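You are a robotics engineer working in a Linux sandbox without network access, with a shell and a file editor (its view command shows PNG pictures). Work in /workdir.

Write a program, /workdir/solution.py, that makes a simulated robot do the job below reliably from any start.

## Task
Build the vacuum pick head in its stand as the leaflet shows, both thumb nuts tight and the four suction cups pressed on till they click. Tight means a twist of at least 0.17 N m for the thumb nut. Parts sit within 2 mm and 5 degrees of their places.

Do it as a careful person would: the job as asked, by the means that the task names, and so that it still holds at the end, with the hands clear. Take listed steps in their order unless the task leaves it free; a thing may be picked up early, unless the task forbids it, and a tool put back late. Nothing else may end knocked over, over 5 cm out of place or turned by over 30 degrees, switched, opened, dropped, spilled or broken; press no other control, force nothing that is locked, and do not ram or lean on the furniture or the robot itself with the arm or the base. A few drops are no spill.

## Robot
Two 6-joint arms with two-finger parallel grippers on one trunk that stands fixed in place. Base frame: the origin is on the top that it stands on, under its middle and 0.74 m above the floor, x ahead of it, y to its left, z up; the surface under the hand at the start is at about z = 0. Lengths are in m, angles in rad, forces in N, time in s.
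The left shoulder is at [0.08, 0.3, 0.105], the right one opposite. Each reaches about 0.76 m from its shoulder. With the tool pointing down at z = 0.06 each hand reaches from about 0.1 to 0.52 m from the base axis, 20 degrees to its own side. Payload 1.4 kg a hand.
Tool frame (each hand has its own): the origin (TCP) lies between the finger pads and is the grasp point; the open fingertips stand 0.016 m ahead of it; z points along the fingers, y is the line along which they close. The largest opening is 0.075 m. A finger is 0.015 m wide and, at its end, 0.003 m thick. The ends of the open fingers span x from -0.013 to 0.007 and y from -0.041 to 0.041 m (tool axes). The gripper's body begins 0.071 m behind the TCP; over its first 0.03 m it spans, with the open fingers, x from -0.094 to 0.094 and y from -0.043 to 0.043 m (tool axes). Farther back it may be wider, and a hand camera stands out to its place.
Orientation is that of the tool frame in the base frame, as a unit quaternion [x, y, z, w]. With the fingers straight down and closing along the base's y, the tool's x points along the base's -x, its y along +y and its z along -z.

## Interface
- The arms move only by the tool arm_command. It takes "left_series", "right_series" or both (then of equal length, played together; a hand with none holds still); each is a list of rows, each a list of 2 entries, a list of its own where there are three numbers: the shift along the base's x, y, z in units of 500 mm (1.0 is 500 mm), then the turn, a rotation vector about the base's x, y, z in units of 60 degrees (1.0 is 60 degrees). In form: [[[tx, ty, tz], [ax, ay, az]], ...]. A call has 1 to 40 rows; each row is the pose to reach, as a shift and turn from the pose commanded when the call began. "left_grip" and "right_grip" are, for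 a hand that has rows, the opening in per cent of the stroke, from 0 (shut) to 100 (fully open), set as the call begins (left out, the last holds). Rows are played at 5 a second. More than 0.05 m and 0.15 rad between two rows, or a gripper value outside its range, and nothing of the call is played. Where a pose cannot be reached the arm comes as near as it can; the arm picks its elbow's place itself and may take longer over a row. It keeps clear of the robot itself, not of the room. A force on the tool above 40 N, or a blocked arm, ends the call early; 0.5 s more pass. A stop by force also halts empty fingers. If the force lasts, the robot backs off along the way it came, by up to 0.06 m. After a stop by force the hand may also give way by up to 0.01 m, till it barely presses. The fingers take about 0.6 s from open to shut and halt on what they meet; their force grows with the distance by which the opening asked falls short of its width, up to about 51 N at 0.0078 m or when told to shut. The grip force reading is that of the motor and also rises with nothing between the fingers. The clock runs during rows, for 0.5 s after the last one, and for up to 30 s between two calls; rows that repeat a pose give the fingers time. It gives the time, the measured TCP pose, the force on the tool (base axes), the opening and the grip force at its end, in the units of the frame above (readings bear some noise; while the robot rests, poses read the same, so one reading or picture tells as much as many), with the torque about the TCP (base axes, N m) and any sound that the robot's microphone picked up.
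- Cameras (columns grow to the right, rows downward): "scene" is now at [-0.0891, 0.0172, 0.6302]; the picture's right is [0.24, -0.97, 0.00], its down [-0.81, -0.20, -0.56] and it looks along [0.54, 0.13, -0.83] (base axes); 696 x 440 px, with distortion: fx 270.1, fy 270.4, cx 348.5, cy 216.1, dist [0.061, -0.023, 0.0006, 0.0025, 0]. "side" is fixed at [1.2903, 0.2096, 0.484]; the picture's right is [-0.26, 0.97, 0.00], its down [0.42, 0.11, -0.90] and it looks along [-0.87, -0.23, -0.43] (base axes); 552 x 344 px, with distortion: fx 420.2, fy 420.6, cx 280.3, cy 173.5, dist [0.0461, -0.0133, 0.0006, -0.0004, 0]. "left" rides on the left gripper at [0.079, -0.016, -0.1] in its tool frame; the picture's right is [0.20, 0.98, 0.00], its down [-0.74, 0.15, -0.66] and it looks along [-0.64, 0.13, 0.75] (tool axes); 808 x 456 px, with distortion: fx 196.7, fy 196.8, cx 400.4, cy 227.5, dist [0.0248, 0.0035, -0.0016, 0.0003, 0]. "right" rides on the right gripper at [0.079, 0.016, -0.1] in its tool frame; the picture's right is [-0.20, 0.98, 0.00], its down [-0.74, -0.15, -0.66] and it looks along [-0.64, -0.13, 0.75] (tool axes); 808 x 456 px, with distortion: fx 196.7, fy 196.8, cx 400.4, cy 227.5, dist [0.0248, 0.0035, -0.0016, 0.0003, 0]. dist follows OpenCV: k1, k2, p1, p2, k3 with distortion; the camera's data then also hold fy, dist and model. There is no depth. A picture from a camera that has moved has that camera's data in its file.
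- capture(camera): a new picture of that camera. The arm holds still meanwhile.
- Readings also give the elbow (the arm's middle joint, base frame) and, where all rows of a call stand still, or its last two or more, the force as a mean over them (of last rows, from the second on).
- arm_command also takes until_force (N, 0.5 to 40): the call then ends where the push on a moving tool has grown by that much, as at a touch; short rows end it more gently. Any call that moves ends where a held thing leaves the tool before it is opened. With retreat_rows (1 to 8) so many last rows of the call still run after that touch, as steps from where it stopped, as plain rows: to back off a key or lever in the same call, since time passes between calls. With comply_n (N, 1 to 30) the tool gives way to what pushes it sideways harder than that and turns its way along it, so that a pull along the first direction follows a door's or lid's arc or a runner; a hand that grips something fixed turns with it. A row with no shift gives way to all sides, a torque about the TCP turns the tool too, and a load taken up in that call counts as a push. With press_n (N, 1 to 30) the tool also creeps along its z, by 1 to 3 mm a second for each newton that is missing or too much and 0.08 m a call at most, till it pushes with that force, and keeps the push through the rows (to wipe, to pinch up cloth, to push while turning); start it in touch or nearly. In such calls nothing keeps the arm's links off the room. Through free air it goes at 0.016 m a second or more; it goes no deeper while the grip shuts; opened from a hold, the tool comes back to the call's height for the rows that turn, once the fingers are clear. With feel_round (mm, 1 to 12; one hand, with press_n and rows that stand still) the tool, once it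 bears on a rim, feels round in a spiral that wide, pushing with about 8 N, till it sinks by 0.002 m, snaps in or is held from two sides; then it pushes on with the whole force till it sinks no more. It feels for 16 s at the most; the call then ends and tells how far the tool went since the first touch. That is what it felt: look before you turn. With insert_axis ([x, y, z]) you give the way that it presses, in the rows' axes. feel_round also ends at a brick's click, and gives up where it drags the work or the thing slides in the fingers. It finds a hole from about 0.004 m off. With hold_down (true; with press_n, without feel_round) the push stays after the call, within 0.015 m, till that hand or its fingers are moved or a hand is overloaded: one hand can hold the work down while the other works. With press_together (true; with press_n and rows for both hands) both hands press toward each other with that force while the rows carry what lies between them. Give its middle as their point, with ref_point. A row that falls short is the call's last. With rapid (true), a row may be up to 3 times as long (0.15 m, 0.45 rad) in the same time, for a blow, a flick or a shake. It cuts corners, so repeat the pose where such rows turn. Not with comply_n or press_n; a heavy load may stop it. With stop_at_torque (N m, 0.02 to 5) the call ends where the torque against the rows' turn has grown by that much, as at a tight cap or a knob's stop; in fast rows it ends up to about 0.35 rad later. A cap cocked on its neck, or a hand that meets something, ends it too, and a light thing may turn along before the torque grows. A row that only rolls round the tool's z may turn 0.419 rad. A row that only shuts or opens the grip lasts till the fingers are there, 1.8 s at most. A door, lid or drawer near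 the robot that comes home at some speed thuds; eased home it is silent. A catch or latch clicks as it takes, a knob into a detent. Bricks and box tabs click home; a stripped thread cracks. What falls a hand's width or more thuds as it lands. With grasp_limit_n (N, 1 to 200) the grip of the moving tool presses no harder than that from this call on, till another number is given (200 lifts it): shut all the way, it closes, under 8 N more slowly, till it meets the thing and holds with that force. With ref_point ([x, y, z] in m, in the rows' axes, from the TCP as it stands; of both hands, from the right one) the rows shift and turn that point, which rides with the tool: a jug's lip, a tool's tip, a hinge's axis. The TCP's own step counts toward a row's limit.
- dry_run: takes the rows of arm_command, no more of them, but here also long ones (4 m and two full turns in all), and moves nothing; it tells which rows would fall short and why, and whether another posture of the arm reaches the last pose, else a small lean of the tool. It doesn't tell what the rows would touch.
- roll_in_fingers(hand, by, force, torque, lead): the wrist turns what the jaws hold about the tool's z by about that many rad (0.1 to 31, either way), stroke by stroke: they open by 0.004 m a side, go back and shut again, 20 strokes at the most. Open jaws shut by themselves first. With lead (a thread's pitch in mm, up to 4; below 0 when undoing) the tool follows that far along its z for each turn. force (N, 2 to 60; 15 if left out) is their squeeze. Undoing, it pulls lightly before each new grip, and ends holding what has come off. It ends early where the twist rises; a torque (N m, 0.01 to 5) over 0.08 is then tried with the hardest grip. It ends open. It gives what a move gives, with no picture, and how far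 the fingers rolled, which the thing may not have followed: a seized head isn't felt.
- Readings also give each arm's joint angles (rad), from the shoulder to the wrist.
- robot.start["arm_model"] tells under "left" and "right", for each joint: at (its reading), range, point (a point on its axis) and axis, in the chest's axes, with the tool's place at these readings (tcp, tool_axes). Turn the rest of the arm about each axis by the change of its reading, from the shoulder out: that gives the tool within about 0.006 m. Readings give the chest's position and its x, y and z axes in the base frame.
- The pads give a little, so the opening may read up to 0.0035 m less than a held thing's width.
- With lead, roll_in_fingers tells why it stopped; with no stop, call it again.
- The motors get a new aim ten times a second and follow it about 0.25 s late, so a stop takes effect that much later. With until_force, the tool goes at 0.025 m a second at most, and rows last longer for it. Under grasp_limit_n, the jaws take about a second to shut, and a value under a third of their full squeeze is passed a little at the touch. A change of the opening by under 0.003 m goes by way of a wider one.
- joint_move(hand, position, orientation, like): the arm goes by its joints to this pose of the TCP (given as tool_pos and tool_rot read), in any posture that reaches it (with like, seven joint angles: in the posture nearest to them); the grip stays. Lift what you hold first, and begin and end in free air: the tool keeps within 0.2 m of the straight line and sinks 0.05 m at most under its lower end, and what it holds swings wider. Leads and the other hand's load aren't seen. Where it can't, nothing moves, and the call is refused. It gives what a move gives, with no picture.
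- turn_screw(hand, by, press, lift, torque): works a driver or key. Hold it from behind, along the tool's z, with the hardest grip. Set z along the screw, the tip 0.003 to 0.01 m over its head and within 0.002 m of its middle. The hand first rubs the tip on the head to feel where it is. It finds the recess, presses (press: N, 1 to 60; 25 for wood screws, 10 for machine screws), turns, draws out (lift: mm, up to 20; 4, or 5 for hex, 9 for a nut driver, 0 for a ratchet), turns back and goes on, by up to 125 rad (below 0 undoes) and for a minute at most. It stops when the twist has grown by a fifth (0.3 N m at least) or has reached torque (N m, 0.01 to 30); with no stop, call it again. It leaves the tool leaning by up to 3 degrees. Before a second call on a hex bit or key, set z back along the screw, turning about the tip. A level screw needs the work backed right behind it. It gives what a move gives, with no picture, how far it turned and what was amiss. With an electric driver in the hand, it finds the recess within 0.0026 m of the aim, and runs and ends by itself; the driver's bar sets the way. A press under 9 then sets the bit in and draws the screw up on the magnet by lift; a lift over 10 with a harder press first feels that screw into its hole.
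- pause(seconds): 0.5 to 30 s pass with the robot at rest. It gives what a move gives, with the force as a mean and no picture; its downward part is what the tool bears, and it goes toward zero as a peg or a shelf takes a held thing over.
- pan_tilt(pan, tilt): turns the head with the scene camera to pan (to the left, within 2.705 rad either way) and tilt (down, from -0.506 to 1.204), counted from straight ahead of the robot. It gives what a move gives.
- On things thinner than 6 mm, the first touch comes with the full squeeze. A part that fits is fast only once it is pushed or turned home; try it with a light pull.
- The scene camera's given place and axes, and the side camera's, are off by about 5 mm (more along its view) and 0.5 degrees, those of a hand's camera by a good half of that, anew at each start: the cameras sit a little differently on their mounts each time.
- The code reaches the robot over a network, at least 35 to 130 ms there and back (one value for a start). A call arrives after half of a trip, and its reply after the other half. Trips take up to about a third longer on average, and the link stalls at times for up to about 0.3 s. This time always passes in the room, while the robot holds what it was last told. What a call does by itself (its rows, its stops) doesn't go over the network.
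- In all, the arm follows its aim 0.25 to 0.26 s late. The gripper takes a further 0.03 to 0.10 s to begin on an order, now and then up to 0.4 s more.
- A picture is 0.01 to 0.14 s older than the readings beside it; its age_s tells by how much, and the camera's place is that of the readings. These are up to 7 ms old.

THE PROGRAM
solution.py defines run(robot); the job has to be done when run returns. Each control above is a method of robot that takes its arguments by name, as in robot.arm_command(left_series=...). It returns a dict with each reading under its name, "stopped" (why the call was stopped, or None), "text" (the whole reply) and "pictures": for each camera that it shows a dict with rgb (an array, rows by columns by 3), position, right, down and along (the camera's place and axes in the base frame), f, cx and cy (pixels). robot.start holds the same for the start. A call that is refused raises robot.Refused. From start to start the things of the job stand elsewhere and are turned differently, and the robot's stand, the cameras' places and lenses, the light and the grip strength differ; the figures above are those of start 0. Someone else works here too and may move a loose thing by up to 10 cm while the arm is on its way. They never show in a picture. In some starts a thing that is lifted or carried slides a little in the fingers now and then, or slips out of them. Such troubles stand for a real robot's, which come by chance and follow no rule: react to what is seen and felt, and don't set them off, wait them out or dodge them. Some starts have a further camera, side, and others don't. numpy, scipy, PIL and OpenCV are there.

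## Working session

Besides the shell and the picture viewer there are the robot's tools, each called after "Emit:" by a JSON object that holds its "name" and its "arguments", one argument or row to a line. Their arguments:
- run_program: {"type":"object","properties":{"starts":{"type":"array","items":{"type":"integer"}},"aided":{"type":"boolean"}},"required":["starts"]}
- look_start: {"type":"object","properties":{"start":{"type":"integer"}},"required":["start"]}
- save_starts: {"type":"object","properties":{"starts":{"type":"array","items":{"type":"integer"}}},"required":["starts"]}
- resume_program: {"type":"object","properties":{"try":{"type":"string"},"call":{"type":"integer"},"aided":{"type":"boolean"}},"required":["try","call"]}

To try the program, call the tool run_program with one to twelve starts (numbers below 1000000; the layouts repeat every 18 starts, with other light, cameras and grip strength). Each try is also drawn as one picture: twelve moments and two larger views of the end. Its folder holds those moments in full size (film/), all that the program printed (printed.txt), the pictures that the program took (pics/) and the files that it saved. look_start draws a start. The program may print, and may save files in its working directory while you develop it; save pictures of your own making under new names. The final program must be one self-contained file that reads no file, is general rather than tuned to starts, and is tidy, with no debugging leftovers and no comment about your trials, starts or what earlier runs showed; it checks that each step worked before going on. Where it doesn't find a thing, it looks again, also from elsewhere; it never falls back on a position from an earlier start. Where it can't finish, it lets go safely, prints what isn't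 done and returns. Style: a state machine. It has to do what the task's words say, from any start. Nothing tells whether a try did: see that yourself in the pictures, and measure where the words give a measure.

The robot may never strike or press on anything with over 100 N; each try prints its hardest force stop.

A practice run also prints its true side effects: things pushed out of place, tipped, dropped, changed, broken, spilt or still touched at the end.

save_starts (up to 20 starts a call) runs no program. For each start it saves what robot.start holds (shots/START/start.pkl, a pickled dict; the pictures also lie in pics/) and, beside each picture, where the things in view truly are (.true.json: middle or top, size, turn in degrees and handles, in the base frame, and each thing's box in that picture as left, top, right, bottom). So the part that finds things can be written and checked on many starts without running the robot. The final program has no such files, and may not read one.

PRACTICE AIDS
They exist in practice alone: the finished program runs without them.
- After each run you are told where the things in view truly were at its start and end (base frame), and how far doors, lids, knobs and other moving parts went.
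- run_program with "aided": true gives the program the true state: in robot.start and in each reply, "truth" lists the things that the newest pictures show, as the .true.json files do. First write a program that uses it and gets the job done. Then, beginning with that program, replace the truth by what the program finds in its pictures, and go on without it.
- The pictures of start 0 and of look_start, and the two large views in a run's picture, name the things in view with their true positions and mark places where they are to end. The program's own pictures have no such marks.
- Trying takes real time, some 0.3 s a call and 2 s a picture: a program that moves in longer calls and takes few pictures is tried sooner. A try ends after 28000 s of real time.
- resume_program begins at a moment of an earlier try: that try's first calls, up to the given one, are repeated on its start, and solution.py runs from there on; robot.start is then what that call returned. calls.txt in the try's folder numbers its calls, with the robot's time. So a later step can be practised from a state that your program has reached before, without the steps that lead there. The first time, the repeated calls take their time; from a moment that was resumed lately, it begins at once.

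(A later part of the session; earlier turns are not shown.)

```bash
cd /workdir/dev; cat p_hand.py p_plan.py
```

```text
# ---------------------------------------------------------------- moving a hand

OFFSET_SPREAD = np.array([0.012, 0.012, 0.012, 0.03, 0.035, 0.06])      # of the motors' zeros
WANDER_SPREAD = np.array([0.0015, 0.0013, 0.0013, 0.004, 0.0025, 0.0025])   # of what changes with the posture
BACKLASH = np.array([0.002, 0, 0, 0, 0.002, 0.0025])
STIFFNESS = np.array([80.0, 80, 80, 10, 10, 10])
FRICTION = np.array([0.0048, 0.0055, 0.003, 0.0085, 0.0117, 0.0107])    # as the lag that overcomes it
LOADED_FRICTION = np.array([0.0017, 0.0017, 0.0018, 0.007, 0.007, 0.007])     # the same, for each N m
SCATTER = np.array([0.002, 0.003, 0.0045, 0.0035, 0.002, 0.002])        # of where a joint comes to rest
WIDEST_LEAD = 0.07          # an arm that rests much farther than this from its aim counts as blocked
JOINT_SETS = [np.flatnonzero(bits) for bits in np.mgrid[(slice(2),) * 6].reshape(6, -1).T[1:]]


class Trouble(Exception):
    """A step that didn't work."""


class Lag:
    """What has been learnt of each soft joint's bias and friction, beyond their usual values."""

    def __init__(self):
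        self.state = np.zeros((6, 2))
        self.cov = np.tile(np.diag([0.003, 0.002]) ** 2, (6, 1, 1))

    def fade(self, keep):
        self.state *= keep
        self.cov = keep ** 2 * self.cov + (1 - keep ** 2) * Lag().cov

    def learn(self, joint, direction, miss):
        row, cov = np.array([1, direction]), self.cov[joint]
        gain = cov @ row / (row @ cov @ row + SCATTER[joint] ** 2)
        self.state[joint] = np.clip(self.state[joint] + gain * np.clip(miss, -0.012, 0.012), (-0.02, -0.006), (0.02, 0.008))
        self.cov[joint] = cov - np.outer(gain, row @ cov)


class Hand:
    """One arm: where it truly is, and moves that make up for its soft joints."""

    def __init__(self, world, side):
        self.world, self.side, belief = world, side, world.belief
        self.foot_slot = belief.add(spread_of(3, 0.1, 2, 0.9))
        self.offset_slot, self.wander_slot = belief.add(OFFSET_SPREAD), belief.add(WANDER_SPREAD)
        self.mount_slot = belief.add(spread_of(2.3, 0.25))
        self.slots = np.r_[self.foot_slot, self.offset_slot, self.wander_slot, self.mount_slot]
        self.nominal_mount = camera_mount(side)
        self.q, self.slack = np.delete(world.reply[side + "_joint angles"], 2), np.zeros(6)
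        self.aim, self.aim_known, self.lag = self.q.copy(), False, Lag()
        self.held, self.weight, self.bound_for, self.shunned = None, 0.0, None, []
        self.read(world.reply)

    # Where it is.

    def read(self, reply):
        self.width, self.force = reply[self.side + "_width"], np.array(reply[self.side + "_contact_force"])
        self.moment = np.array(reply[self.side + "_moment"])
        q = np.delete(reply[self.side + "_joint angles"], 2)
        J = jacobian(self.side, q)[:3]
        miss = reply[self.side + "_tool_pos"] - forward(self.side, q)[:3, 3]
        self.set_joints(q + J.T @ np.linalg.solve(J @ J.T + 0.01 * np.eye(3), miss))

    def read_camera(self, view):
        q = joints_for(self.side, view.told @ inverse(self.nominal_mount), -0.1)
        if q is not None and np.abs(q - self.q).max() < 0.05:
            self.set_joints(q)

    def set_joints(self, q):
        step, belief = np.abs(q - self.q).max(), self.world.belief
        self.slack = np.clip(self.slack - (q - self.q), -BACKLASH, BACKLASH)
        belief.fade(self.wander_slot, np.exp(-step / 0.1), WANDER_SPREAD)
        belief.loosen(self.offset_slot, 0.3 * WANDER_SPREAD * np.sqrt(step))
        self.lag.fade(np.exp(-step / 1.5))
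        self.q = q

    def errors(self, x):
        x = self.world.belief.x if x is None else x
        base = pose(p=base_of(self.side))
        return base @ small_pose(x[self.foot_slot]) @ inverse(base), x[self.offset_slot] + x[self.wander_slot]

    def pose(self, x=None):
        foot, offsets = self.errors(x)
        return foot @ forward(self.side, self.q + self.slack + offsets)

    def pose_at(self, q):
        foot, offsets = self.errors(None)
        return foot @ forward(self.side, q + offsets)

    def joints_to(self, T, margin=0.02):
        """The readings at which the tool truly has this pose, or None."""
        foot, offsets = self.errors(None)
        q = joints_for(self.side, inverse(foot) @ T, margin - 0.1)
        if q is None or (q - offsets < LOW + margin).any() or (q - offsets > HIGH - margin).any() or q[2] < 0.3 + 2 * margin:
            return None
        return q - offsets

    def mount(self, x=None):
        return self.nominal_mount @ small_pose((self.world.belief.x if x is None else x)[self.mount_slot])

    def camera(self):
        return self.pose() @ self.mount()

    def calibrate(self, view):
        """Finds how the camera sits on the gripper from the outline of the open fingers."""
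        belief = self.world.belief
        fit = Fit(view, [gripper_shape(self.width)], lambda x: [inverse(self.mount(x))], belief.x, belief.cov,
                  active=self.mount_slot)
        if fit.support()[0] > 0.7:
            belief.x, belief.cov = fit.x, fit.cov
        return fit.support()[0] > 0.7

    def slopes(self, point, q=None):
        """How a point of the tool shifts, and the tool turns, with each joint."""
        q = (self.q if q is None else q) + self.errors(None)[1]
        J, lever = jacobian(self.side, q), forward(self.side, q)[:3, :3] @ point
        return np.vstack([J[:3] + np.cross(J[3:].T, lever).T, J[3:]])

    def miss(self, T, points):
        """How far these points of the tool are from where they would be at pose T."""
        return apply(self.pose(), points) - apply(T, points)

    # How it moves.

    def leads(self, q, effort=None):
        """How far each aim must lead its joint to bear the load and give an effort, and to overcome friction."""
        torques = np.zeros(6) if effort is None else effort.copy()
        if self.weight:
            torques += self.weight * self.slopes(self.held.pose_on_parent()[:3, 3], q)[2]
        friction = FRICTION + LOADED_FRICTION * np.abs(torques + own_torques(self.side, q))
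        return torques / STIFFNESS + self.lag.state[:, 0], friction + self.lag.state[:, 1]

    def take_command(self):
        """Makes the pose that the arm is commanded to known exactly."""
        T = forward(self.side, self.aim)
        with suppress(self.world.robot.Refused):
            self.world.call("joint_move", hand=self.side, position=T[:3, 3].tolist(),
                            orientation=Rotation.from_matrix(T[:3, :3]).as_quat().tolist(), like=np.insert(self.aim, 2, 0).tolist())
            self.aim_known = True

    def rows(self, aims):
        start = forward(self.side, self.aim)
        steps = [difference(forward(self.side, aim), start) for aim in aims]
        return [[(s[:3] / 0.5).tolist(), (s[3:] / (60 * DEG)).tolist()] for s in steps]

    def send(self, aims, width=None, **options):
        """Plays these aims of the joints as rows; says whether they were played without the stop that was asked for."""
        fine, last = [], self.aim
        for aim in aims:
            aim = np.clip(aim, LOW + 0.005, HIGH - 0.005)
            aim[2] = max(aim[2], 0.27)
            step = difference(forward(self.side, aim), forward(self.side, last))
            count = int(max(norm(step[:3]) / 0.042, norm(step[3:]) / 0.14)) + 1
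            fine += list(np.linspace(last, aim, count + 1)[1:])
            last = aim
        if width is not None:
            options[self.side + "_grip"] = float(np.clip(100 * width / STROKE, 0, 100))
        for first in range(0, len(fine), 40):
            options[self.side + "_series"] = self.rows(fine[first:first + 40])
            reply = self.world.call("arm_command", **options)
            self.aim = fine[first:first + 40][-1]
            if reply["stopped"] or "out of reach" in reply["text"]:
                self.aim, self.aim_known = self.q + self.leads(self.q)[0], False
                if "torque grew" in reply["text"]:
                    return False
                raise Trouble(reply["stopped"] or "the arm can't get there")
        return True

    def follow(self, path, hold=2, learn=True, effort=None, **options):
        """Leads the joints along a path of readings, each aim ahead of its joint by the friction."""
        start, last, aims = self.q, self.q + self.slack, []
        bias, friction = self.leads(self.q, effort)
        direction = np.clip((self.aim - self.q - bias) / friction, -0.8, 0.8)
        travel, slack = np.zeros(6), self.slack
        for q in path:
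            step = q - last
            direction = np.clip(direction + step / 0.0005, -1, 1)
            travel = np.where(step * travel >= 0, travel + step, step)
            slack = np.clip(slack - step, -BACKLASH, BACKLASH)
            bias, friction = self.leads(q, effort)
            aims.append(q - slack + bias + friction * direction)
            last = q
        rests = aims[-1:] * hold
        if norm(difference(forward(self.side, aims[-1]), forward(self.side, last))[:3]) > WIDEST_LEAD:
            rests = [aims[-1], aims[-1] - 1.3 * friction * direction * (direction * bias > 0)]
        if not self.send(aims + rests, **options):
            return False
        for j in np.flatnonzero(np.abs(travel) > 0.0015) if learn else ():
            side = np.sign(travel[j])
            miss = aims[-1][j] - self.q[j] - bias[j] - friction[j] * side
            if (self.q[j] - start[j]) * side > 0.005 or miss * side > 0:
                self.lag.learn(j, side, miss)
        return True

    def line(self, T, speed=0.04):
        """Readings along the straight way to a true pose."""
        start = self.pose()
        way = difference(T, start)
        count = int(max(norm(way[:3]) / (0.2 * speed), norm(way[3:]) / 0.1)) + 1
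        path = [self.joints_to(pose(rot_of(t * way[3:]) @ start[:3, :3], start[:3, 3] + t * way[:3]), 0.0)
                for t in np.linspace(0, 1, count + 1)[1:]]
        if any(q is None for q in path):
            raise Trouble("a pose is out of reach")
        return path

    def move(self, T, speed=0.04, **options):
        return self.follow(self.line(T, speed), **options)

    def rise(self, height):
        """Goes up by this height, straight or else a little backwards."""
        start = self.pose()
        goals = [shifted(start, height * (UP - slant * start[:3, 2] * (1, 1, 0))) for slant in (0, 0.2, 0.5, 1)]
        self.move(next((T for T in goals if self.joints_to(T) is not None), goals[0]))

    def nudge(self, T, points, height=0.4, lever=0.04, **options):
        """A short move towards pose T by just those joints that bring these points of the tool nearest to their places.

        An error in height counts by the given share, and one in angle as if at the lever's end."""
        weights = np.tile([1, 1, height], len(points)) / np.sqrt(len(points))
        slopes = [self.slopes(point) for point in points]
        A = np.vstack([weights[:, None] * np.vstack([J[:3] for J in slopes]), lever * slopes[0][3:]])
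        wanted = np.r_[-weights * self.miss(T, points).ravel(), lever * difference(T, self.pose())[3:]]
        scatter, options_left = ((A * SCATTER) ** 2).sum(0), []
        for joints in JOINT_SETS:
            step = np.zeros(6)
            step[joints] = np.linalg.solve(A[:, joints].T @ A[:, joints] + 0.0003 * np.eye(len(joints)), A[:, joints].T @ wanted)
            options_left.append((norm(A @ step - wanted) ** 2 + 0.6 * scatter[joints].sum(), step))
        step = min(options_left, key=lambda option: option[0])[1]
        return self.follow([self.q + self.slack + step], hold=1, **options)

    def off(self, T, points, height=0.4):
        return np.linalg.norm(self.miss(T, points) * (1, 1, height), axis=1).max()

    def settle(self, T, points, tolerance, tries=5, height=0.4):
        """Moves in free air till these points of the tool are within the tolerance of their places at pose T."""
        for _ in range(tries):
            if self.off(T, points, height) < tolerance:
                return True
            self.nudge(T, points, height)
        return self.off(T, points, height) < tolerance

    def relax(self):
        """Takes away whatever effort the arm makes."""
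        self.follow([self.q + self.slack], hold=0, learn=False)

    def grip(self, width, force=200, rows=4):
        self.send([self.aim] * rows, width, grasp_limit_n=force)

# ---------------------------------------------------------------- clearances and ways

PARKED = {"left": np.array([-1.75, 0, 1.5, 1.3, np.pi / 2, 0]), "right": np.array([0, -0.7, 2.0, 1.3, np.pi / 2, 0])}
LOOKOUTS = [np.array([yaw, -0.25, 1.45, 1.45, np.pi / 2, 0]) for yaw in (0.1, 0.9)]
WALL_BEHIND_STAND = 0.515


class Room:
    """What one hand has to keep clear of, with the other arm where it is or else parked."""

    def __init__(self, hand, but=(), parked=False):
        world = hand.world
        self.hand, other = hand, world.other(hand)
        self.solids = world.solids(but)
        self.fixed = np.vstack([MAST_BALLS, *arm_balls(other.side, PARKED[other.side] if parked else other.q, other.width)])
        self.foot, self.offsets = hand.errors(None)
        self.wall = None
        if world.one("leaflet") and world.one("stand"):
            stand = world.one("stand").pose()
            back = stand[:3, 1] * np.sign(stand[:3, 1] @ (world.one("leaflet").pose() - stand)[:3, 3])
            self.wall = np.r_[back, 1], back @ stand[:3, 3] + WALL_BEHIND_STAND

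    def gaps_to_things(self, balls):
        gaps = balls[:, 2] - balls[:, 3]
        if self.wall:
            gaps = np.minimum(gaps, self.wall[1] - balls @ self.wall[0])
        for shape, back, size in self.solids:
            own = moved_balls(back, balls)
            near = np.linalg.norm(own[:, :3], axis=1) - own[:, 3] < size + 0.05
            if near.any():
                gaps[near] = np.minimum(gaps[near], shape.gaps(own[near]) - (0.025 if size > 0.2 else 0))
        return gaps

    def gaps(self, q, width, load=None):
        """At these readings, the clearance of the fingertips and of the rest from the things, and that from the robot itself."""
        upper, fore, gripper = (moved_balls(self.foot, b) for b in arm_balls(self.hand.side, q + self.offsets, width))
        if load is not None:
            gripper = np.vstack([gripper, moved_balls(self.hand.pose_at(q), load)])
        moving = np.vstack([gripper, fore, upper[5:]])
        gaps = self.gaps_to_things(moving)
        own = min(gap_between(gripper, upper), gap_between(moving, self.fixed))
        return np.array([gaps[:FINGERTIP_BALLS].min(), gaps[FINGERTIP_BALLS:].min(), own])

    def risk(self, q, width):
        """A cost for how narrow things are at these readings, and for postures like those that have failed."""
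        tips, rest, own = self.gaps(q, width)
        if min(tips, rest) < 0.0005 or own < 0.012:
            return np.inf
        failed = sum(2 * np.exp(-(norm(q - other) / 0.35) ** 2) for other in self.hand.shunned)
        return 0.002 / (tips + 0.001) + 0.008 / (rest + 0.003) + 4 * np.exp(-own / 0.015) + failed

    def way(self, start, goal, width, load=None):
        """Readings to pass on the way between two postures, or None."""
        ends = np.array([self.gaps(q, width, load) - 0.002 for q in (start, goal)])
        points = np.array([self.hand.pose_at(q)[:3, 3] for q in (start, goal)])
        rng = np.random.default_rng(1)

        def free(a, b, wanted):
            count = int(np.abs((b - a) * (1, 1, 1, 0.5, 0.4, 0.3)).max() / 0.02) + 2
            for q in rng.permutation(np.linspace(a, b, count)):
                away = np.maximum(np.linalg.norm(self.hand.pose_at(q)[:3, 3] - points, axis=1) - 0.01, 0)
                needed = np.minimum(wanted, (ends + np.outer(away, (0.25, 0.25, 0.1))).min(0))
                if (self.gaps(q, width, load) < needed).any():
                    return False
            return True

        def raised(q, angle):
            return np.clip(q + angle * np.array([0, -1, 0, 0.3, 0, 0]), LOW + 0.05, HIGH - 0.05)

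        def lifted(q, height):
            above = self.hand.joints_to(shifted(self.hand.pose_at(q), height * UP), 0.03)
            return raised(q, 2.5 * height) if above is None else above

        routes = [[]] + [[up(start, a * size), up(goal, a * size)] for a in (1, 2, 4) for up, size in ((lifted, 0.03), (raised, 0.13))]
        for _ in range(100):
            middle = raised(start + rng.uniform(0, 1, 6) * (goal - start) + rng.normal(0, 0.25, 6), rng.uniform(0.1, 0.8))
            routes.append([lifted(start, rng.uniform(0, 0.1)), middle, lifted(goal, rng.uniform(0, 0.1))])
        for wanted in ((0.025, 0.025, 0.05), (0.012, 0.012, 0.03)):
            for route in routes:
                stops = [start, *route, goal]
                if all(free(a, b, wanted) for a, b in zip(stops, stops[1:])):
                    return stops[1:]
        return None


def travel(hand, goal, width=None, pace=0.11):
    """Takes the hand, with what it holds, to these readings by a free way."""
    if goal is None:
        raise Trouble("a pose is out of reach")
    if not hand.aim_known:
        hand.take_command()
    hand.bound_for = goal
    load = None if hand.held is None else moved_balls(hand.held.pose_on_parent(), hand.held.balls())
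    stops = Room(hand).way(hand.q, goal, max(hand.width, width or 0), load)
    if stops is None:
        raise Trouble("no free way")
    stops = np.array([hand.q, *stops])
    along = np.r_[0, np.cumsum(np.abs(np.diff(stops, axis=0) * (1.3, 1.3, 1.3, 0.9, 0.9, 0.9)).max(1) + 1e-9)]
    share = np.linspace(0, 1, int(1.25 * along[-1] / pace) + 3)[1:]
    eased = share - 0.15 * np.sin(2 * np.pi * share) * (np.abs(share - 0.5) / 0.5) ** 0.5 / 1.6
    path = np.column_stack([np.interp(eased * along[-1], along, column) for column in stops.T])
    hand.follow(list(path), hold=3, width=width)


def fold(hand, goal):
    """Takes the arm straight to a posture that is drawn in and high."""
    hand.follow(list(np.linspace(hand.q, goal, int(np.abs(goal - hand.q).max() / 0.1) + 2)[1:]), hold=3)


def park(hand):
    if np.abs(hand.q - PARKED[hand.side]).max() > 0.2:
        travel(hand, PARKED[hand.side])
```

```bash
cd /workdir/dev; cat p_grasp.py p_survey.py; cat build.py dev_tail.py replay.py
```

```text
# ---------------------------------------------------------------- ways to hold the parts

SPARE_OPENING, NUT_OPENING, STROKE_ANGLE = 0.012, 0.034, 170 * DEG
LEAST_COST, SHIFT_COST = 0.55, 2.5          # of being anywhere, and of shifting a part on its rest
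SLIDE = 30                                  # millimetres that a long part can be drawn along its rest
PITCHES = np.r_[-25:51:5, 53:69:3] * DEG
LIFT = {"bar": 0.04, "plate": 0.03, "stem": 0.036, "cup": 0.025, "nut": 0.025}      # how far a part is raised from its place
HOVER = {"bar": 0.03, "plate": 0.058, "stem": 0.03, "cup": 0.028, "nut": 0.025}     # how high it arrives over its seat


class Grasp:
    """A way to hold a part: where the fingertips pinch it (mm), and how the tool leans and turns on it.

    The pads lie flat on the part unless they are rolled, to pinch it across its diagonal; skewed, they only straddle it."""

    def __init__(self, at, width, pitch, yaw=None, roll=0.0, skew=0.0, cost=0.0):
        self.at, self.width, self.pitch, self.yaw = np.array(at) * MM, width * MM, pitch, yaw
        self.lean, self.square, self.cost = rot_z(skew) @ rot_x(roll) @ tool_axes(0, pitch), not (roll or skew), cost
        self.tip = np.array([1.5 + 5 * np.sin(pitch), 0, 14]) * MM

    def tool(self, part_pose, heading=None):
        """The tool's pose on the part; on a round part it has the heading, in the base frame, that is given."""
        R = rot_z(heading - yaw_of(part_pose) if self.yaw is None else self.yaw) @ self.lean
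        return part_pose @ pose(R, self.at - R @ self.tip)

    def above(self, tool, height, taking=False):
        """The tool's pose so high over the given one; a long part is approached and lifted along a slant."""
        return shifted(tool, height * (UP - 0.4 * tool[:3, 2] * (1, 1, 0) * (taking and self.yaw is not None)))


class Hold(Grasp):
    """A grasp with the part as it truly sits in the fingers."""

    def __init__(self, grasp, part):
        self.__dict__.update(grasp.__dict__, part=part)

    def tool(self, part_pose, heading=None):
        back = inverse(self.part.pose_on_parent())
        turn = 0.0 if heading is None else heading - heading_of(part_pose @ back)
        return part_pose @ pose(rot_z(turn)) @ back


def side_pinch(kind, x, depth, pitch, yaw, roll=0.0, skew=0.0, cost=0.0):
    """A pinch of the bar or the plate, with the fingertips so deep past its middle line."""
    width, height = (36, BAR_HEIGHT) if kind == "bar" else (30, PLATE_HEIGHT)
    at = np.array([x, 0, height / 2]) - depth * (rot_z(yaw) @ rot_x(roll))[:, 2]
    across = (width * np.cos(roll) + height * abs(np.sin(roll))) / np.cos(skew) + 5 * abs(np.tan(skew))
    return Grasp(at, across, pitch, yaw, roll, skew, cost + abs(pitch - 10 * DEG) + abs(x) / 60)


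@lru_cache(None)
def grasps_for(kind):
    """The ways to hold a part, the surest first; held far from its middle, a long part pivots in the fingers."""
    if kind in ROUND:
        height, width = {"stem": (15, 12), "cup": (8.5, 20), "nut": (6, 24)}[kind]
        grasps = [Grasp((0, 0, height), width, pitch, cost=1.5 * abs(pitch - 10 * DEG)) for pitch in PITCHES]
        return sorted(grasps, key=lambda grasp: grasp.cost)
    if kind == "bar":       # place along it, depth, roll and cost
        ways = [(x, depth, 0, (x / 40) ** 4 + (6 - depth) / 6) for x in (0, 15, 25, 32, 40, 48, 55) for depth in (6, 3, 1)]
        ways += [(x, 7, 31, 2.5) for x in (20, 30)]
    else:
        ways = [(x, 1, 0, (x / 55) ** 4) for x in (0, 20, 32, 44, 55, 66, 82, 92)] + [(x, 4, 15, 2) for x in (0, 25, 50)]
    grasps = [side_pinch(kind, x, depth, pitch, yaw, roll * DEG, cost=cost) for along, depth, lean, cost in ways
              for x, roll, yaw, pitch in product({along, -along}, {lean, -lean}, (0, np.pi), PITCHES)]
    return sorted(grasps, key=lambda grasp: grasp.cost)


def strain_of(q):
    """A cost for a posture near the joints' limits, a straight elbow or a bent wrist."""
    return 0.03 / min((q - LOW).min(), (HIGH - q).min()) + 0.4 / (q[2] - 0.24) ** 2 + 0.1 * abs(q[5]) + 0.2 * abs(q[4] - np.pi / 2)


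def headings_at(hand, point, step):
    out = point - base_of(hand.side)
    return np.arctan2(out[1], out[0]) + np.arange(-120, 121, step) * DEG


class Station:
    """A place where a hand takes or leaves a part, with the poses that the part may have there."""

    def __init__(self, hand, part, poses, taking):
        self.hand, self.part, self.poses, self.taking = hand, part, poses, taking
        self.room, self.lift = Room(hand, but=[part], parked=True), (LIFT if taking else HOVER)[part.kind]

    def options(self, grasp):
        """The postures in reach with this grasp, the most comfortable first."""
        options = []
        for part_pose, heading in product(self.poses, [None] if grasp.yaw is not None else headings_at(self.hand, self.poses[0][:3, 3], 10)):
            tool = grasp.tool(part_pose, heading)
            low = self.hand.joints_to(tool, 0.04)
            high = None if low is None else self.hand.joints_to(grasp.above(tool, self.lift, self.taking), 0.04)
            if high is not None:
                options.append((max(strain_of(low), strain_of(high)), part_pose, heading, tool, low, high))
        return sorted(options, key=lambda option: option[0])

    def best(self, grasp, limit=np.inf):
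        """The cost, part pose and heading of the best way to be here with this grasp."""
        best, opening = (np.inf, None, None), grasp.width + SPARE_OPENING
        for cost, part_pose, heading, tool, low, high in self.options(grasp):
            if cost + 0.3 > min(best[0], limit):
                break
            gaps = self.part.shape.gaps(moved_balls(inverse(part_pose) @ tool, gripper_balls(self.hand.side, grasp.width + 0.004)))
            body = gaps[2 * len(FINGER_BALLS):].min()
            if body < 0.0005 or gaps.min() < -0.001:
                continue
            cost, risk = cost + 2 * np.exp(-body / 0.012), self.room.risk(low, opening)
            if cost + risk < best[0]:
                best = min(best, (cost + max(risk, self.room.risk(high, opening)), part_pose, heading), key=lambda b: b[0])
        return best


class Carry:
    """The best hand and grasp for taking a part, from where it is or from another pose, to one of some poses."""

    def __init__(self, world, part, goals, start=None, limit=np.inf):
        self.part, self.cost = part, limit
        for hand in world.hands.values():
            source = Station(hand, part, [part.pose() if start is None else start], True)
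            target = Station(hand, part, goals, False)
            for grasp in grasps_for(part.kind):
                if grasp.cost + 2 * LEAST_COST > self.cost:
                    break
                taking, _, heading = source.best(grasp, self.cost - grasp.cost - LEAST_COST)
                cost = grasp.cost + taking
                cost += target.best(grasp, self.cost - cost)[0] if cost + LEAST_COST < self.cost else np.inf
                if cost < self.cost:
                    self.cost, self.hand, self.grasp, self.heading = cost, hand, grasp, heading

    def tool(self, height=0.0):
        """The tool's pose for taking the part, or so high over it."""
        return self.grasp.above(self.grasp.tool(self.part.pose(), self.heading), height, True)


class Shift(Carry):
    """The best way to make a long part easy to carry: to turn it on its rest by one end and to draw it nearer."""

    def __init__(self, world, part, goals, limit):
        self.part, self.cost, self.heading, rest = part, limit, None, part.parent.pose()
        near = -np.sign(part.pose()[:3, 0] @ part.pose()[:3, 3])
        places, depth = ((60, 78, 92), 3) if part.kind == "bar" else ((55, 92), 1)
        for turn in np.array([0, -10, 10, -20, 20]) * DEG:
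            turned = pose(rot_z(turn)) @ part.local
            drawn = turned @ place(near * SLIDE, 0)
            after = Carry(world, part, goals, rest @ drawn, self.cost).cost + SHIFT_COST + abs(turn)
            for hand in world.hands.values() if after < self.cost else ():
                first, *later = (Station(hand, part, [T], True) for T in (part.pose(), rest @ turned, rest @ drawn))
                for x, yaw, pitch in product(near * np.array(places), (0, np.pi), PITCHES):
                    pinch = side_pinch(part.kind, x, depth, pitch, yaw)
                    cost = after + 0.2 * sum(station.best(pinch)[0] for station in later)
                    for skew in np.sign(turn) * np.array([0, 12, 24, 36]) * DEG if cost < self.cost else ():
                        grasp = side_pinch(part.kind, x, depth, pitch, yaw, skew=skew)
                        total = cost + abs(skew) + 0.4 * first.best(grasp)[0]
                        if total < self.cost:
                            self.cost, self.hand, self.grasp, self.pinch = total, hand, grasp, pinch
                            self.turned, self.drawn = turned, drawn


class Strokes:
    """The best hand, lean and range of headings for turning a nut on its stud."""

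    def __init__(self, world, nut, seat):
        self.nut, self.worth = nut, 0.0
        for hand, pitch in product(world.hands.values(), np.r_[0:56:5] * DEG):
            grasp = Grasp((0, 0, min(7 + 6 * pitch, 11.5)), 24, pitch)
            room, run, ease = Room(hand, but=[nut], parked=True), [], np.cos(pitch)
            for heading in headings_at(hand, seat[:3, 3], 5) if STROKE_ANGLE * ease > 1.2 * self.worth else ():
                q = hand.joints_to(grasp.tool(seat, heading), 0.05)
                cost = np.inf if q is None or q[2] < 0.72 else strain_of(q) + room.risk(q, NUT_OPENING)
                run = (run + [(heading, cost)])[-round(STROKE_ANGLE / (5 * DEG)) - 1:] if cost < 4 else []
                worth = (run[-1][0] - run[0][0]) * ease / (1 + 0.2 * np.mean([c for _, c in run])) if len(run) > 3 else 0
                if worth > self.worth:
                    self.worth, self.hand, self.grasp, self.first, self.last = worth, hand, grasp, run[-1][0], run[0][0]
                    self.easiest = min(run[3:], key=lambda item: item[1])[0]
        if not self.worth:
            raise Trouble("no hand can turn the nut")

    def tool(self, heading, height=0.0):
        return shifted(self.grasp.tool(self.nut.pose(), heading), height * UP)

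    def heading(self):
        return self.easiest + wrap(heading_of(self.hand.pose()) - self.easiest)

    def path(self, end, lead=0.0):
        """Readings for a swing round the nut to this heading, with the fingers following a thread of this lead."""
        start = self.heading()
        headings = np.linspace(start, end, int(abs(end - start) / 0.125) + 2)[1:]
        path = [self.hand.joints_to(self.tool(h, lead * (h - start) / (2 * np.pi)), 0.0) for h in headings]
        if any(q is None for q in path):
            raise Trouble("a stroke is out of reach")
        return path

# ---------------------------------------------------------------- finding things in the head camera's picture

CELL = 0.004
SURE = 1.35         # of a find, out of 2
GRID_X, GRID_Y = np.arange(-0.2, 1.05, CELL), np.arange(-0.7, 0.85, CELL)


def patch(x0, x1, y0, y1):
    return np.mgrid[x0:x1 + 0.1:2.0, y0:y1 + 0.1:2.0].reshape(2, -1).T


def frame(length, width):
    points = patch(-length, length, -width, width)
    return points[(np.abs(points) > (length - 5, width - 5)).any(1)]


def spots(places, length, width):
    return np.vstack([patch(x - length, x + length, -width, width) for x in places])


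def look_of(kind, loads):
    """Points (mm) of a thing that bears these loads, their height, the colour expected there and its weight."""
    stored = [local[0, 3] / MM for _, local in loads] or STORED
    return {
        "leaflet": [(patch(-200, 200, -88, -78), 27, "pale", 1), (patch(-200, 200, -32, -22), 133, "pale", 1),
                    (patch(-200, 200, 24, 34), 243, "pale", 1), (patch(-200, 200, -125, -108), 0, "pale", -1.5),
                    (patch(-200, 200, 50, 60), 290, "pale", -1), (spots((-230, 230), 8, 6) + (0, -60), 70, "pale", -1)],
        "stand": [(spots((-91, 91), 16, 22), 50, "dark", 2), (patch(-30, 30, -20, 20), 8, "dark", -0.5),
                  (frame(131, 41), 8, "green", -1), (frame(148, 58), 0, "green", 1)],
        "plate rest": [(on_load(frame(100, 13), loads), 21, "orange", 2), (on_load(frame(114, 27), loads), 21, "orange", -1)],
        "board": [(spots(stored, 5, 5), 25, "blue", 2), (frame(97, 17), 10, "pale", 1), (frame(114, 34), 0, "green", 1),
                  (spots((-50, 0, 50), 3, 3), 25, "blue", -0.5)],
        "block": [(frame(97, 17), 20, "pale", 2), (frame(118, 38), 10, "green", 1.5), (spots(STORED, 5, 5), 35, "blue", -0.7)],
        "bar rest": [(on_load(frame(100, 15), loads), 56, colour, weight) for colour, weight in (("green", -1), ("dark", -0.5), ("orange", -0.5))]
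        + [(frame(82, 27), 15, "green", -1), (frame(125, 50), 30, "green", 1.5)],
        "nut": [(frame(9, 9), 12, "brass", 1), (frame(9, 9), 12, "green", -1.5), (frame(25, 25), 6, "green", 1.5)],
    }[kind]


def on_load(points, loads):
    return points @ loads[0][1][:2, :2].T + loads[0][1][:2, 3] / MM if loads else points


def colour_maps(view):
    """How much each pixel is (1) or isn't (-1) of each colour; 0 where the view is blind."""
    red, green, blue = np.log(cv2.GaussianBlur(view.rgb, (0, 0), 0.6) + 8).transpose(2, 0, 1)
    warm, cold = red - green, blue - green
    table = (warm < -0.12) & (cold < 0.03) & (view.blind == 0)
    if table.sum() < 100:
        table = view.blind == 0
    light = (red + green + blue) / 3
    light = light - np.median(light[table])
    off_table = warm - 0.55 * np.median(warm[table])
    levels = {"green": np.minimum(-off_table, 0.12 - cold) / 0.05, "orange": np.minimum(off_table - 0.25, warm - cold - 0.2) / 0.1,
              "blue": np.minimum(cold - 0.33, -warm + 0.05) / 0.1,
              "brass": np.minimum(np.maximum(warm - cold - 0.15, red - 5.4), off_table) / 0.08,
              "dark": np.minimum(-light - 0.2, 0.3 - cold) / 0.15,
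              "pale": np.minimum(np.minimum(light + 0.1, off_table), 0.3 - np.abs(warm - cold)) / 0.08}
    return {name: np.where(view.blind == 0, np.clip(level, -1, 1), 0).astype(np.float32) for name, level in levels.items()}


class Overview:
    """A picture of the table, laid flat at whatever height is asked for.

    camera_of(x) gives the camera's pose, which depends on the errors in the given slots of the belief."""

    def __init__(self, view, camera_of, slots, x):
        self.view, self.camera_of, self.slots, self.camera = view, camera_of, slots, camera_of(x)
        self.colours, self.pixels = colour_maps(view), {}

    def flat(self, colour, height):
        if height not in self.pixels:
            x, y = np.meshgrid(GRID_X, GRID_Y, indexing="ij")
            points = apply(inverse(self.camera), np.stack([x, y, np.full(x.shape, height * MM)], -1))
            self.pixels[height] = np.where(points[..., 2:] > 0.05, self.view.project(points), -9).astype(np.float32)
        return cv2.remap(self.colours[colour], self.pixels[height], None, cv2.INTER_LINEAR)

    def candidates(self, kind, loads, near):
        """The three places (score, x, y, yaw) that look most like this thing, anywhere or near a pose."""
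        probes = look_of(kind, loads)
        maps = [self.flat(colour, height) for _, height, colour, _ in probes]
        size = int(max(np.linalg.norm(points, axis=1).max() for points, *_ in probes) * MM / CELL) + 2
        yaws = np.arange(0, 360 if kind == "leaflet" else 180, 6) * DEG if near is None else yaw_of(near) + np.arange(-84, 90, 6) * DEG
        best, best_yaw = np.full(maps[0].shape, -9.0), np.zeros(maps[0].shape)
        for yaw in yaws[:1] if kind == "nut" else yaws:
            score = 0
            for (points, _, _, weight), image in zip(probes, maps):
                kernel = np.zeros((2 * size + 1,) * 2, np.float32)
                cells = (points @ rot_z(yaw)[:2, :2].T * MM / CELL).round().astype(int) + size
                np.add.at(kernel, tuple(cells.T), weight / len(cells))
                score = score + cv2.filter2D(image, -1, kernel, borderType=cv2.BORDER_CONSTANT)
            best_yaw[score > best] = yaw
            best = np.maximum(best, score)
        if near is not None:
            best[np.hypot(GRID_X[:, None] - near[0, 3], GRID_Y - near[1, 3]) > 0.2] = -9
        for _ in range(3):
            i, j = np.unravel_index(best.argmax(), best.shape)
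            yield best[i, j] / sum(abs(p[3]) for p in probes), GRID_X[i], GRID_Y[j], best_yaw[i, j]
            cv2.circle(best, (int(j), int(i)), 6 if kind == "nut" else 15, -9, -1)

    def find(self, kind, loads, near=None):
        """How sure it is, by its colours and its outline, that the thing stands at the likeliest pose, and that pose."""
        items, back, found = [(kind, pose()), *loads], inverse(self.camera), []
        spread = (0.015, 0.015, 0.06) if kind == "leaflet" else (0.006, 0.006, 0.05 * (kind != "nut"))
        for score, *guess in self.candidates(kind, loads, near):
            fit = Fit(self.view, [SHAPES[k] for k, _ in items], lambda v: [back @ flat_pose(*v) @ T for _, T in items],
                      np.array(guess), np.diag(np.square(spread)))
            support = fit.support()[0]
            found.append((score + (0.3 + 0.4 * support if kind == "nut" else support), flat_pose(*fit.x)))
        return max(found, key=lambda item: item[0])

    def slopes(self, T, x):
        """How the pose of a thing that was found at T goes with the errors of the camera's pose."""
        own, slopes = inverse(self.camera) @ T, np.zeros((6, len(self.slots)))
        for k, slot in enumerate(self.slots):
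            camera = self.camera_of(x + 1e-4 * (np.arange(len(x)) == slot))
            seen = camera @ own
            sight = seen[:3, 3] - camera[:3, 3]
            slopes[:3, k] = apply(inverse(T), seen[:3, 3] - sight * (seen[2, 3] - T[2, 3]) / sight[2]) * 1e4
            slopes[5, k] = wrap(yaw_of(seen) - yaw_of(T)) * 1e4
        return slopes

    def cover(self, shape, T):
        """Takes a thing that has been found out of the search for the others."""
        for lo, hi in shape.boxes + [((x - r, y - r, z0), (x + r, y + r, z1)) for x, y, z0, z1, r in shape.cylinders]:
            corners = apply(inverse(self.camera) @ T, list(product(*zip(lo, hi))))
            if corners[:, 2].min() > 0.02:
                self.view.hide(corners, 0)
        for image in self.colours.values():
            image[self.view.blind > 0] = 0
import sys,re,glob
a=dict(x.split('=') for x in sys.argv[1:] if '=' in x)
src=open('/workdir/dev/p_head.py').read() if glob.glob('/workdir/dev/p_head.py') else ''
for p in open('/workdir/dev/parts.txt').read().split(): src+=open(f'/workdir/dev/{p}.py').read().strip('\n')+'\n\n\n'
src=src.rstrip('\n')+'\n'
if 'final' not in sys.argv:
    res=None
    if 'ck' in a:
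        run,n=a['ck'].split(':');res=(glob.glob(f'/workdir/runs/{run}*/ck{int(n):04d}.pkl')[0],int(n));print(res)
    src+=f"\n_RESUME={res!r}\n_STOP={a.get('stop')!r}\n_OVERLAY={a.get('ov','1')=='1'}\n_HOOK=None\n"
    tail=open('/workdir/dev/dev_tail.py').read()
    if 'quiet' not in a or a['quiet']=='1':
        tail+='''
_out=open('trace.txt','w');_print=print
def print(*a,**k):
    _print(*a,file=_out,flush=True)
    if not str(a[0]).startswith(' ') and not str(a[0]).startswith(('=== ','carry','seated','strokes','nut at')) or str(a[0]).startswith('=== END'): _print(*a)
'''
    src+=tail
    if 'hook' in a: src+='\n'+open('/workdir/dev/'+a['hook']).read()+'\n_HOOK=hook\n'
open('/workdir/solution.py','w').write(src);compile(src,'solution.py','exec');print(len(src.split('\n')),'lines')

# ================= development only =================
import sys as _sys, time as _time, pickle as _pickle, traceback as _tb
_sys.path.insert(0, '/workdir/dev')
import ckpt as _ck
np.set_printoptions(precision=3, suppress=True, linewidth=220)
def _f(v, k=1000, n=1): return '[' + ' '.join(f'{x*k:.{n}f}' for x in np.ravel(v)) + ']'
class _Robot:
    def __init__(s, r, n): s.r, s.start, s.Refused, s.n, s.truth, s.t, s.log = r, r.start, r.Refused, n, None, 0, []
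    def __getattr__(s, name):
        def f(**k):
            rep = getattr(s.r, name)(**k); s.n += 1
            s.truth = rep.get('truth', s.truth); s.t = rep.get('time', s.t)
            s.log.append((s.n, name, k, {a: b for a, b in rep.items() if a not in ('pictures', 'truth', 'arm_model')}))
            extra = [l for l in rep['text'].split('\n') if not l.startswith(('left_', 'right_', 'time', 'chest', 'head', 'truth', 'Picture', 'picture', 'ok', 'OK', 'stops so far')) and 'joints allow' not in l and l.strip()]
            if name != 'capture' and (rep['stopped'] or extra): print(f'  #{s.n} {name} !!', rep['stopped'], str(extra)[:400])
            return rep
        return f
_send = Hand.send
def send(self, aims, width=None, **o):
    q0 = self.q.copy(); ok = _send(self, aims, width, **o); r = self.world.robot
    print(f'  #{r.n} t{r.t:.0f} {self.side[0]} n{len(aims)} p{_f(self.pose()[:3,3])} dq{_f(self.q-q0,n=0)} lag{_f(self.aim-self.q,n=0)} F{_f(self.force,1,0)} w{self.width*1000:.1f}' + (f' {({k:v for k,v in o.items() if "series" not in k})}' if o else ''))
    return ok
Hand.send = send
_move = Hand.move
def move(self, T, *a, **o):
    ok = _move(self, T, *a, **o); d = difference(self.pose(), T)
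    print(f'      miss{_f(d[:3])} {_f(d[3:],1/DEG)}'); return ok
Hand.move = move
_nudge = Hand.nudge
def nudge(self, T, points, *a, **o):
    b = self.miss(T, points); ok = _nudge(self, T, points, *a, **o)
    print(f'      nudge{_f(b)} -> {_f(self.miss(T, points))} {_f(difference(self.pose(), T)[3:],1/DEG)}'); return ok
Hand.nudge = nudge
_NAMES = {'bar': 'vacuum bar', 'plate': 'keeper plate', 'stem': 'cup stem', 'cup': 'suction cup', 'nut': 'thumb nut', 'block': 'stem block', 'board': 'peg board'}
_MID = {'bar': 11, 'plate': 4, 'stem': 15.5, 'cup': 11, 'nut': 8, 'block': 10, 'board': 8}
def _truth(world, t):
    T = world.robot.truth; T = T['things'] if isinstance(T, dict) else T
    if not T or t.kind not in _NAMES: return ''
    c = apply(t.pose(), (0, 0, _MID[t.kind] * MM)); m = [x for x in T if x['name'] == _NAMES[t.kind]]
    if not m: return ''
    x = min(m, key=lambda x: norm(x['centre'] - c))
    return f" true{_f(x['centre'],n=0)} yaw{x['yaw']} tilt{x['tilt']} err{_f(c-x['centre'])}"
_look = World.look
def look(self, hand, thing, *a, **k):
    p0 = hand.pose(); t0 = _time.process_time(); ok = _look(self, hand, thing, *a, **k); s = self.sight; d = difference(hand.pose(), p0); fit = s.fit; n = self.robot.n
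    sup = ' '.join(f'{t.kind[:2]}{s.support(t):.1f}' for i, t in enumerate(s.things) if fit.share[fit.owner == i].sum() > 12 and norm(t.pose()[:3,3]-hand.pose()[:3,3]) < .13)
    print(f'  #{n} LOOK {hand.side[0]} {ok} sup{fit.support()[0]:.2f} z{fit.surprise:.1f} jump{_f(d[:3])}{_f(d[3:],1/DEG)} {sup} cpu{_time.process_time()-t0:.1f}')
    t = thing or hand.held
    if t is not None:
        print(f'      {"held" if t is hand.held else "sees"} {t.kind} s{s.support(t):.2f} at{_f(t.pose()[:3,3])} up{_f(t.pose()[:2,2],1/DEG)} yaw{yaw_of(t.pose())/DEG:.1f} x{_f(self.belief.x[t.slot])}' + _truth(self, t))
    if _OVERLAY and len(fit.owner):
        im = cv2.resize(s.view.rgb, None, fx=2, fy=2, interpolation=cv2.INTER_CUBIC).clip(0, 255).astype(np.uint8)
        for uv, f in zip(fit.outline.pixels(fit.x), fit.found):
            cv2.circle(im, tuple((((uv + .5) * 2 - .5) * 16).round().astype(int).tolist()), 11, (0, 255, 0) if f else (255, 0, 0), -1, cv2.LINE_AA, 4)
        cv2.imwrite(f'ov{n:04d}.jpg', im[:700, 300:1316][::-1, ::-1, ::-1], [cv2.IMWRITE_JPEG_QUALITY, 88])
    return ok
World.look = look
def run(robot):
    r = _Robot(robot, _RESUME[1] if _RESUME else 0); _ck.G.update(globals()); _ck.G['_robot'] = r; t0 = _time.time()
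    r.truth = robot.start.get('truth')
    if _RESUME: job, state = _ck.load(_RESUME[0])
    else: job, state = Job(r), 'prepare'
    try:
        if _HOOK: state = _HOOK(job, state)
        while state and state != _STOP:
            print(f'=== {state} #{r.n} t{r.t:.0f} real{_time.time()-t0:.0f}'); _ck.save((job, state), f'ck{r.n:04d}.pkl')
            state = job.step(state) if hasattr(job, 'step') else getattr(job, state)()
        print(f'=== END {state} #{r.n} t{r.t:.0f} real{_time.time()-t0:.0f}'); _ck.save((job, state), f'ck{r.n:04d}.pkl')
    except Exception: print(_tb.format_exc())
    for h in job.world.hands.values(): print(' ', h.side, 'foot', _f(job.world.belief.x[h.foot_slot]), 'off', _f(job.world.belief.x[h.offset_slot]), 'lag', _f(h.lag.state.T, n=0))
    _pickle.dump(r.log, open('log.pkl', 'wb'))
# replays logged replies and pictures from a checkpoint:  replay.py RUN_startN CALL [states]
exec(open('/workdir/dev/lib.py').read())
import resource
class End(Exception): pass
class Replay:
    Refused=KeyError
    def __init__(s,run,n):
        s.d=glob.glob(f'/workdir/runs/{run}*')[0];s.L=pickle.load(open(s.d+'/log.pkl','rb'));s.n=n;s.truth=None;s.t=0
        s.pics=[f for f in sorted(glob.glob(s.d+'/pics/*.png')) if not os.path.basename(f).startswith('000')]
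        s.first=s.L[0][0];s.pic={l[0]:f for l,f in zip([l for l in s.L if l[1]=='capture'],s.pics)}
    def __getattr__(s,name):
        def f(**k):
            s.n+=1
            if s.n-s.first>=len(s.L) or s.L[s.n-s.first][1]!=name: raise End(f'{s.n} {name}')
            rep=dict(s.L[s.n-s.first][3]);s.t=rep.get('time',s.t)
            if name=='capture': rep['pictures']={k['camera']:load_pic(s.pic[s.n])}
            return rep
        return f
def open_run(run,n,verbose=False,overlay=False):
    import ckpt;r=Replay(run,n);ckpt.G.update(globals());ckpt.G['_robot']=r
    return (r,*ckpt.load(f'{r.d}/ck{n:04d}.pkl'))
def traced(overlay=True):
    g=globals();g['_RESUME']=g['_STOP']=g['_HOOK']=None;g['_OVERLAY']=overlay
    exec(open('/workdir/dev/dev_tail.py').read(),g)
if __name__=='__main__' and sys.argv[0].endswith('replay.py'):
    import cProfile,pstats
    r,job,state=open_run(sys.argv[1],int(sys.argv[2]));print('rss',resource.getrusage(0).ru_maxrss//1024)
    pr=cProfile.Profile();t=time.process_time();pr.enable()
    try:
        for _ in range(int(sys.argv[3])):
            print('==',state,r.n,round(time.process_time()-t,1),resource.getrusage(0).ru_maxrss//1024);state=job.step(state)
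    except End as e: print('diverged',e)
    pr.disable();print('cpu',time.process_time()-t,'rss',resource.getrusage(0).ru_maxrss//1024)
    pstats.Stats(pr).sort_stats('tottime').print_stats(14)
```

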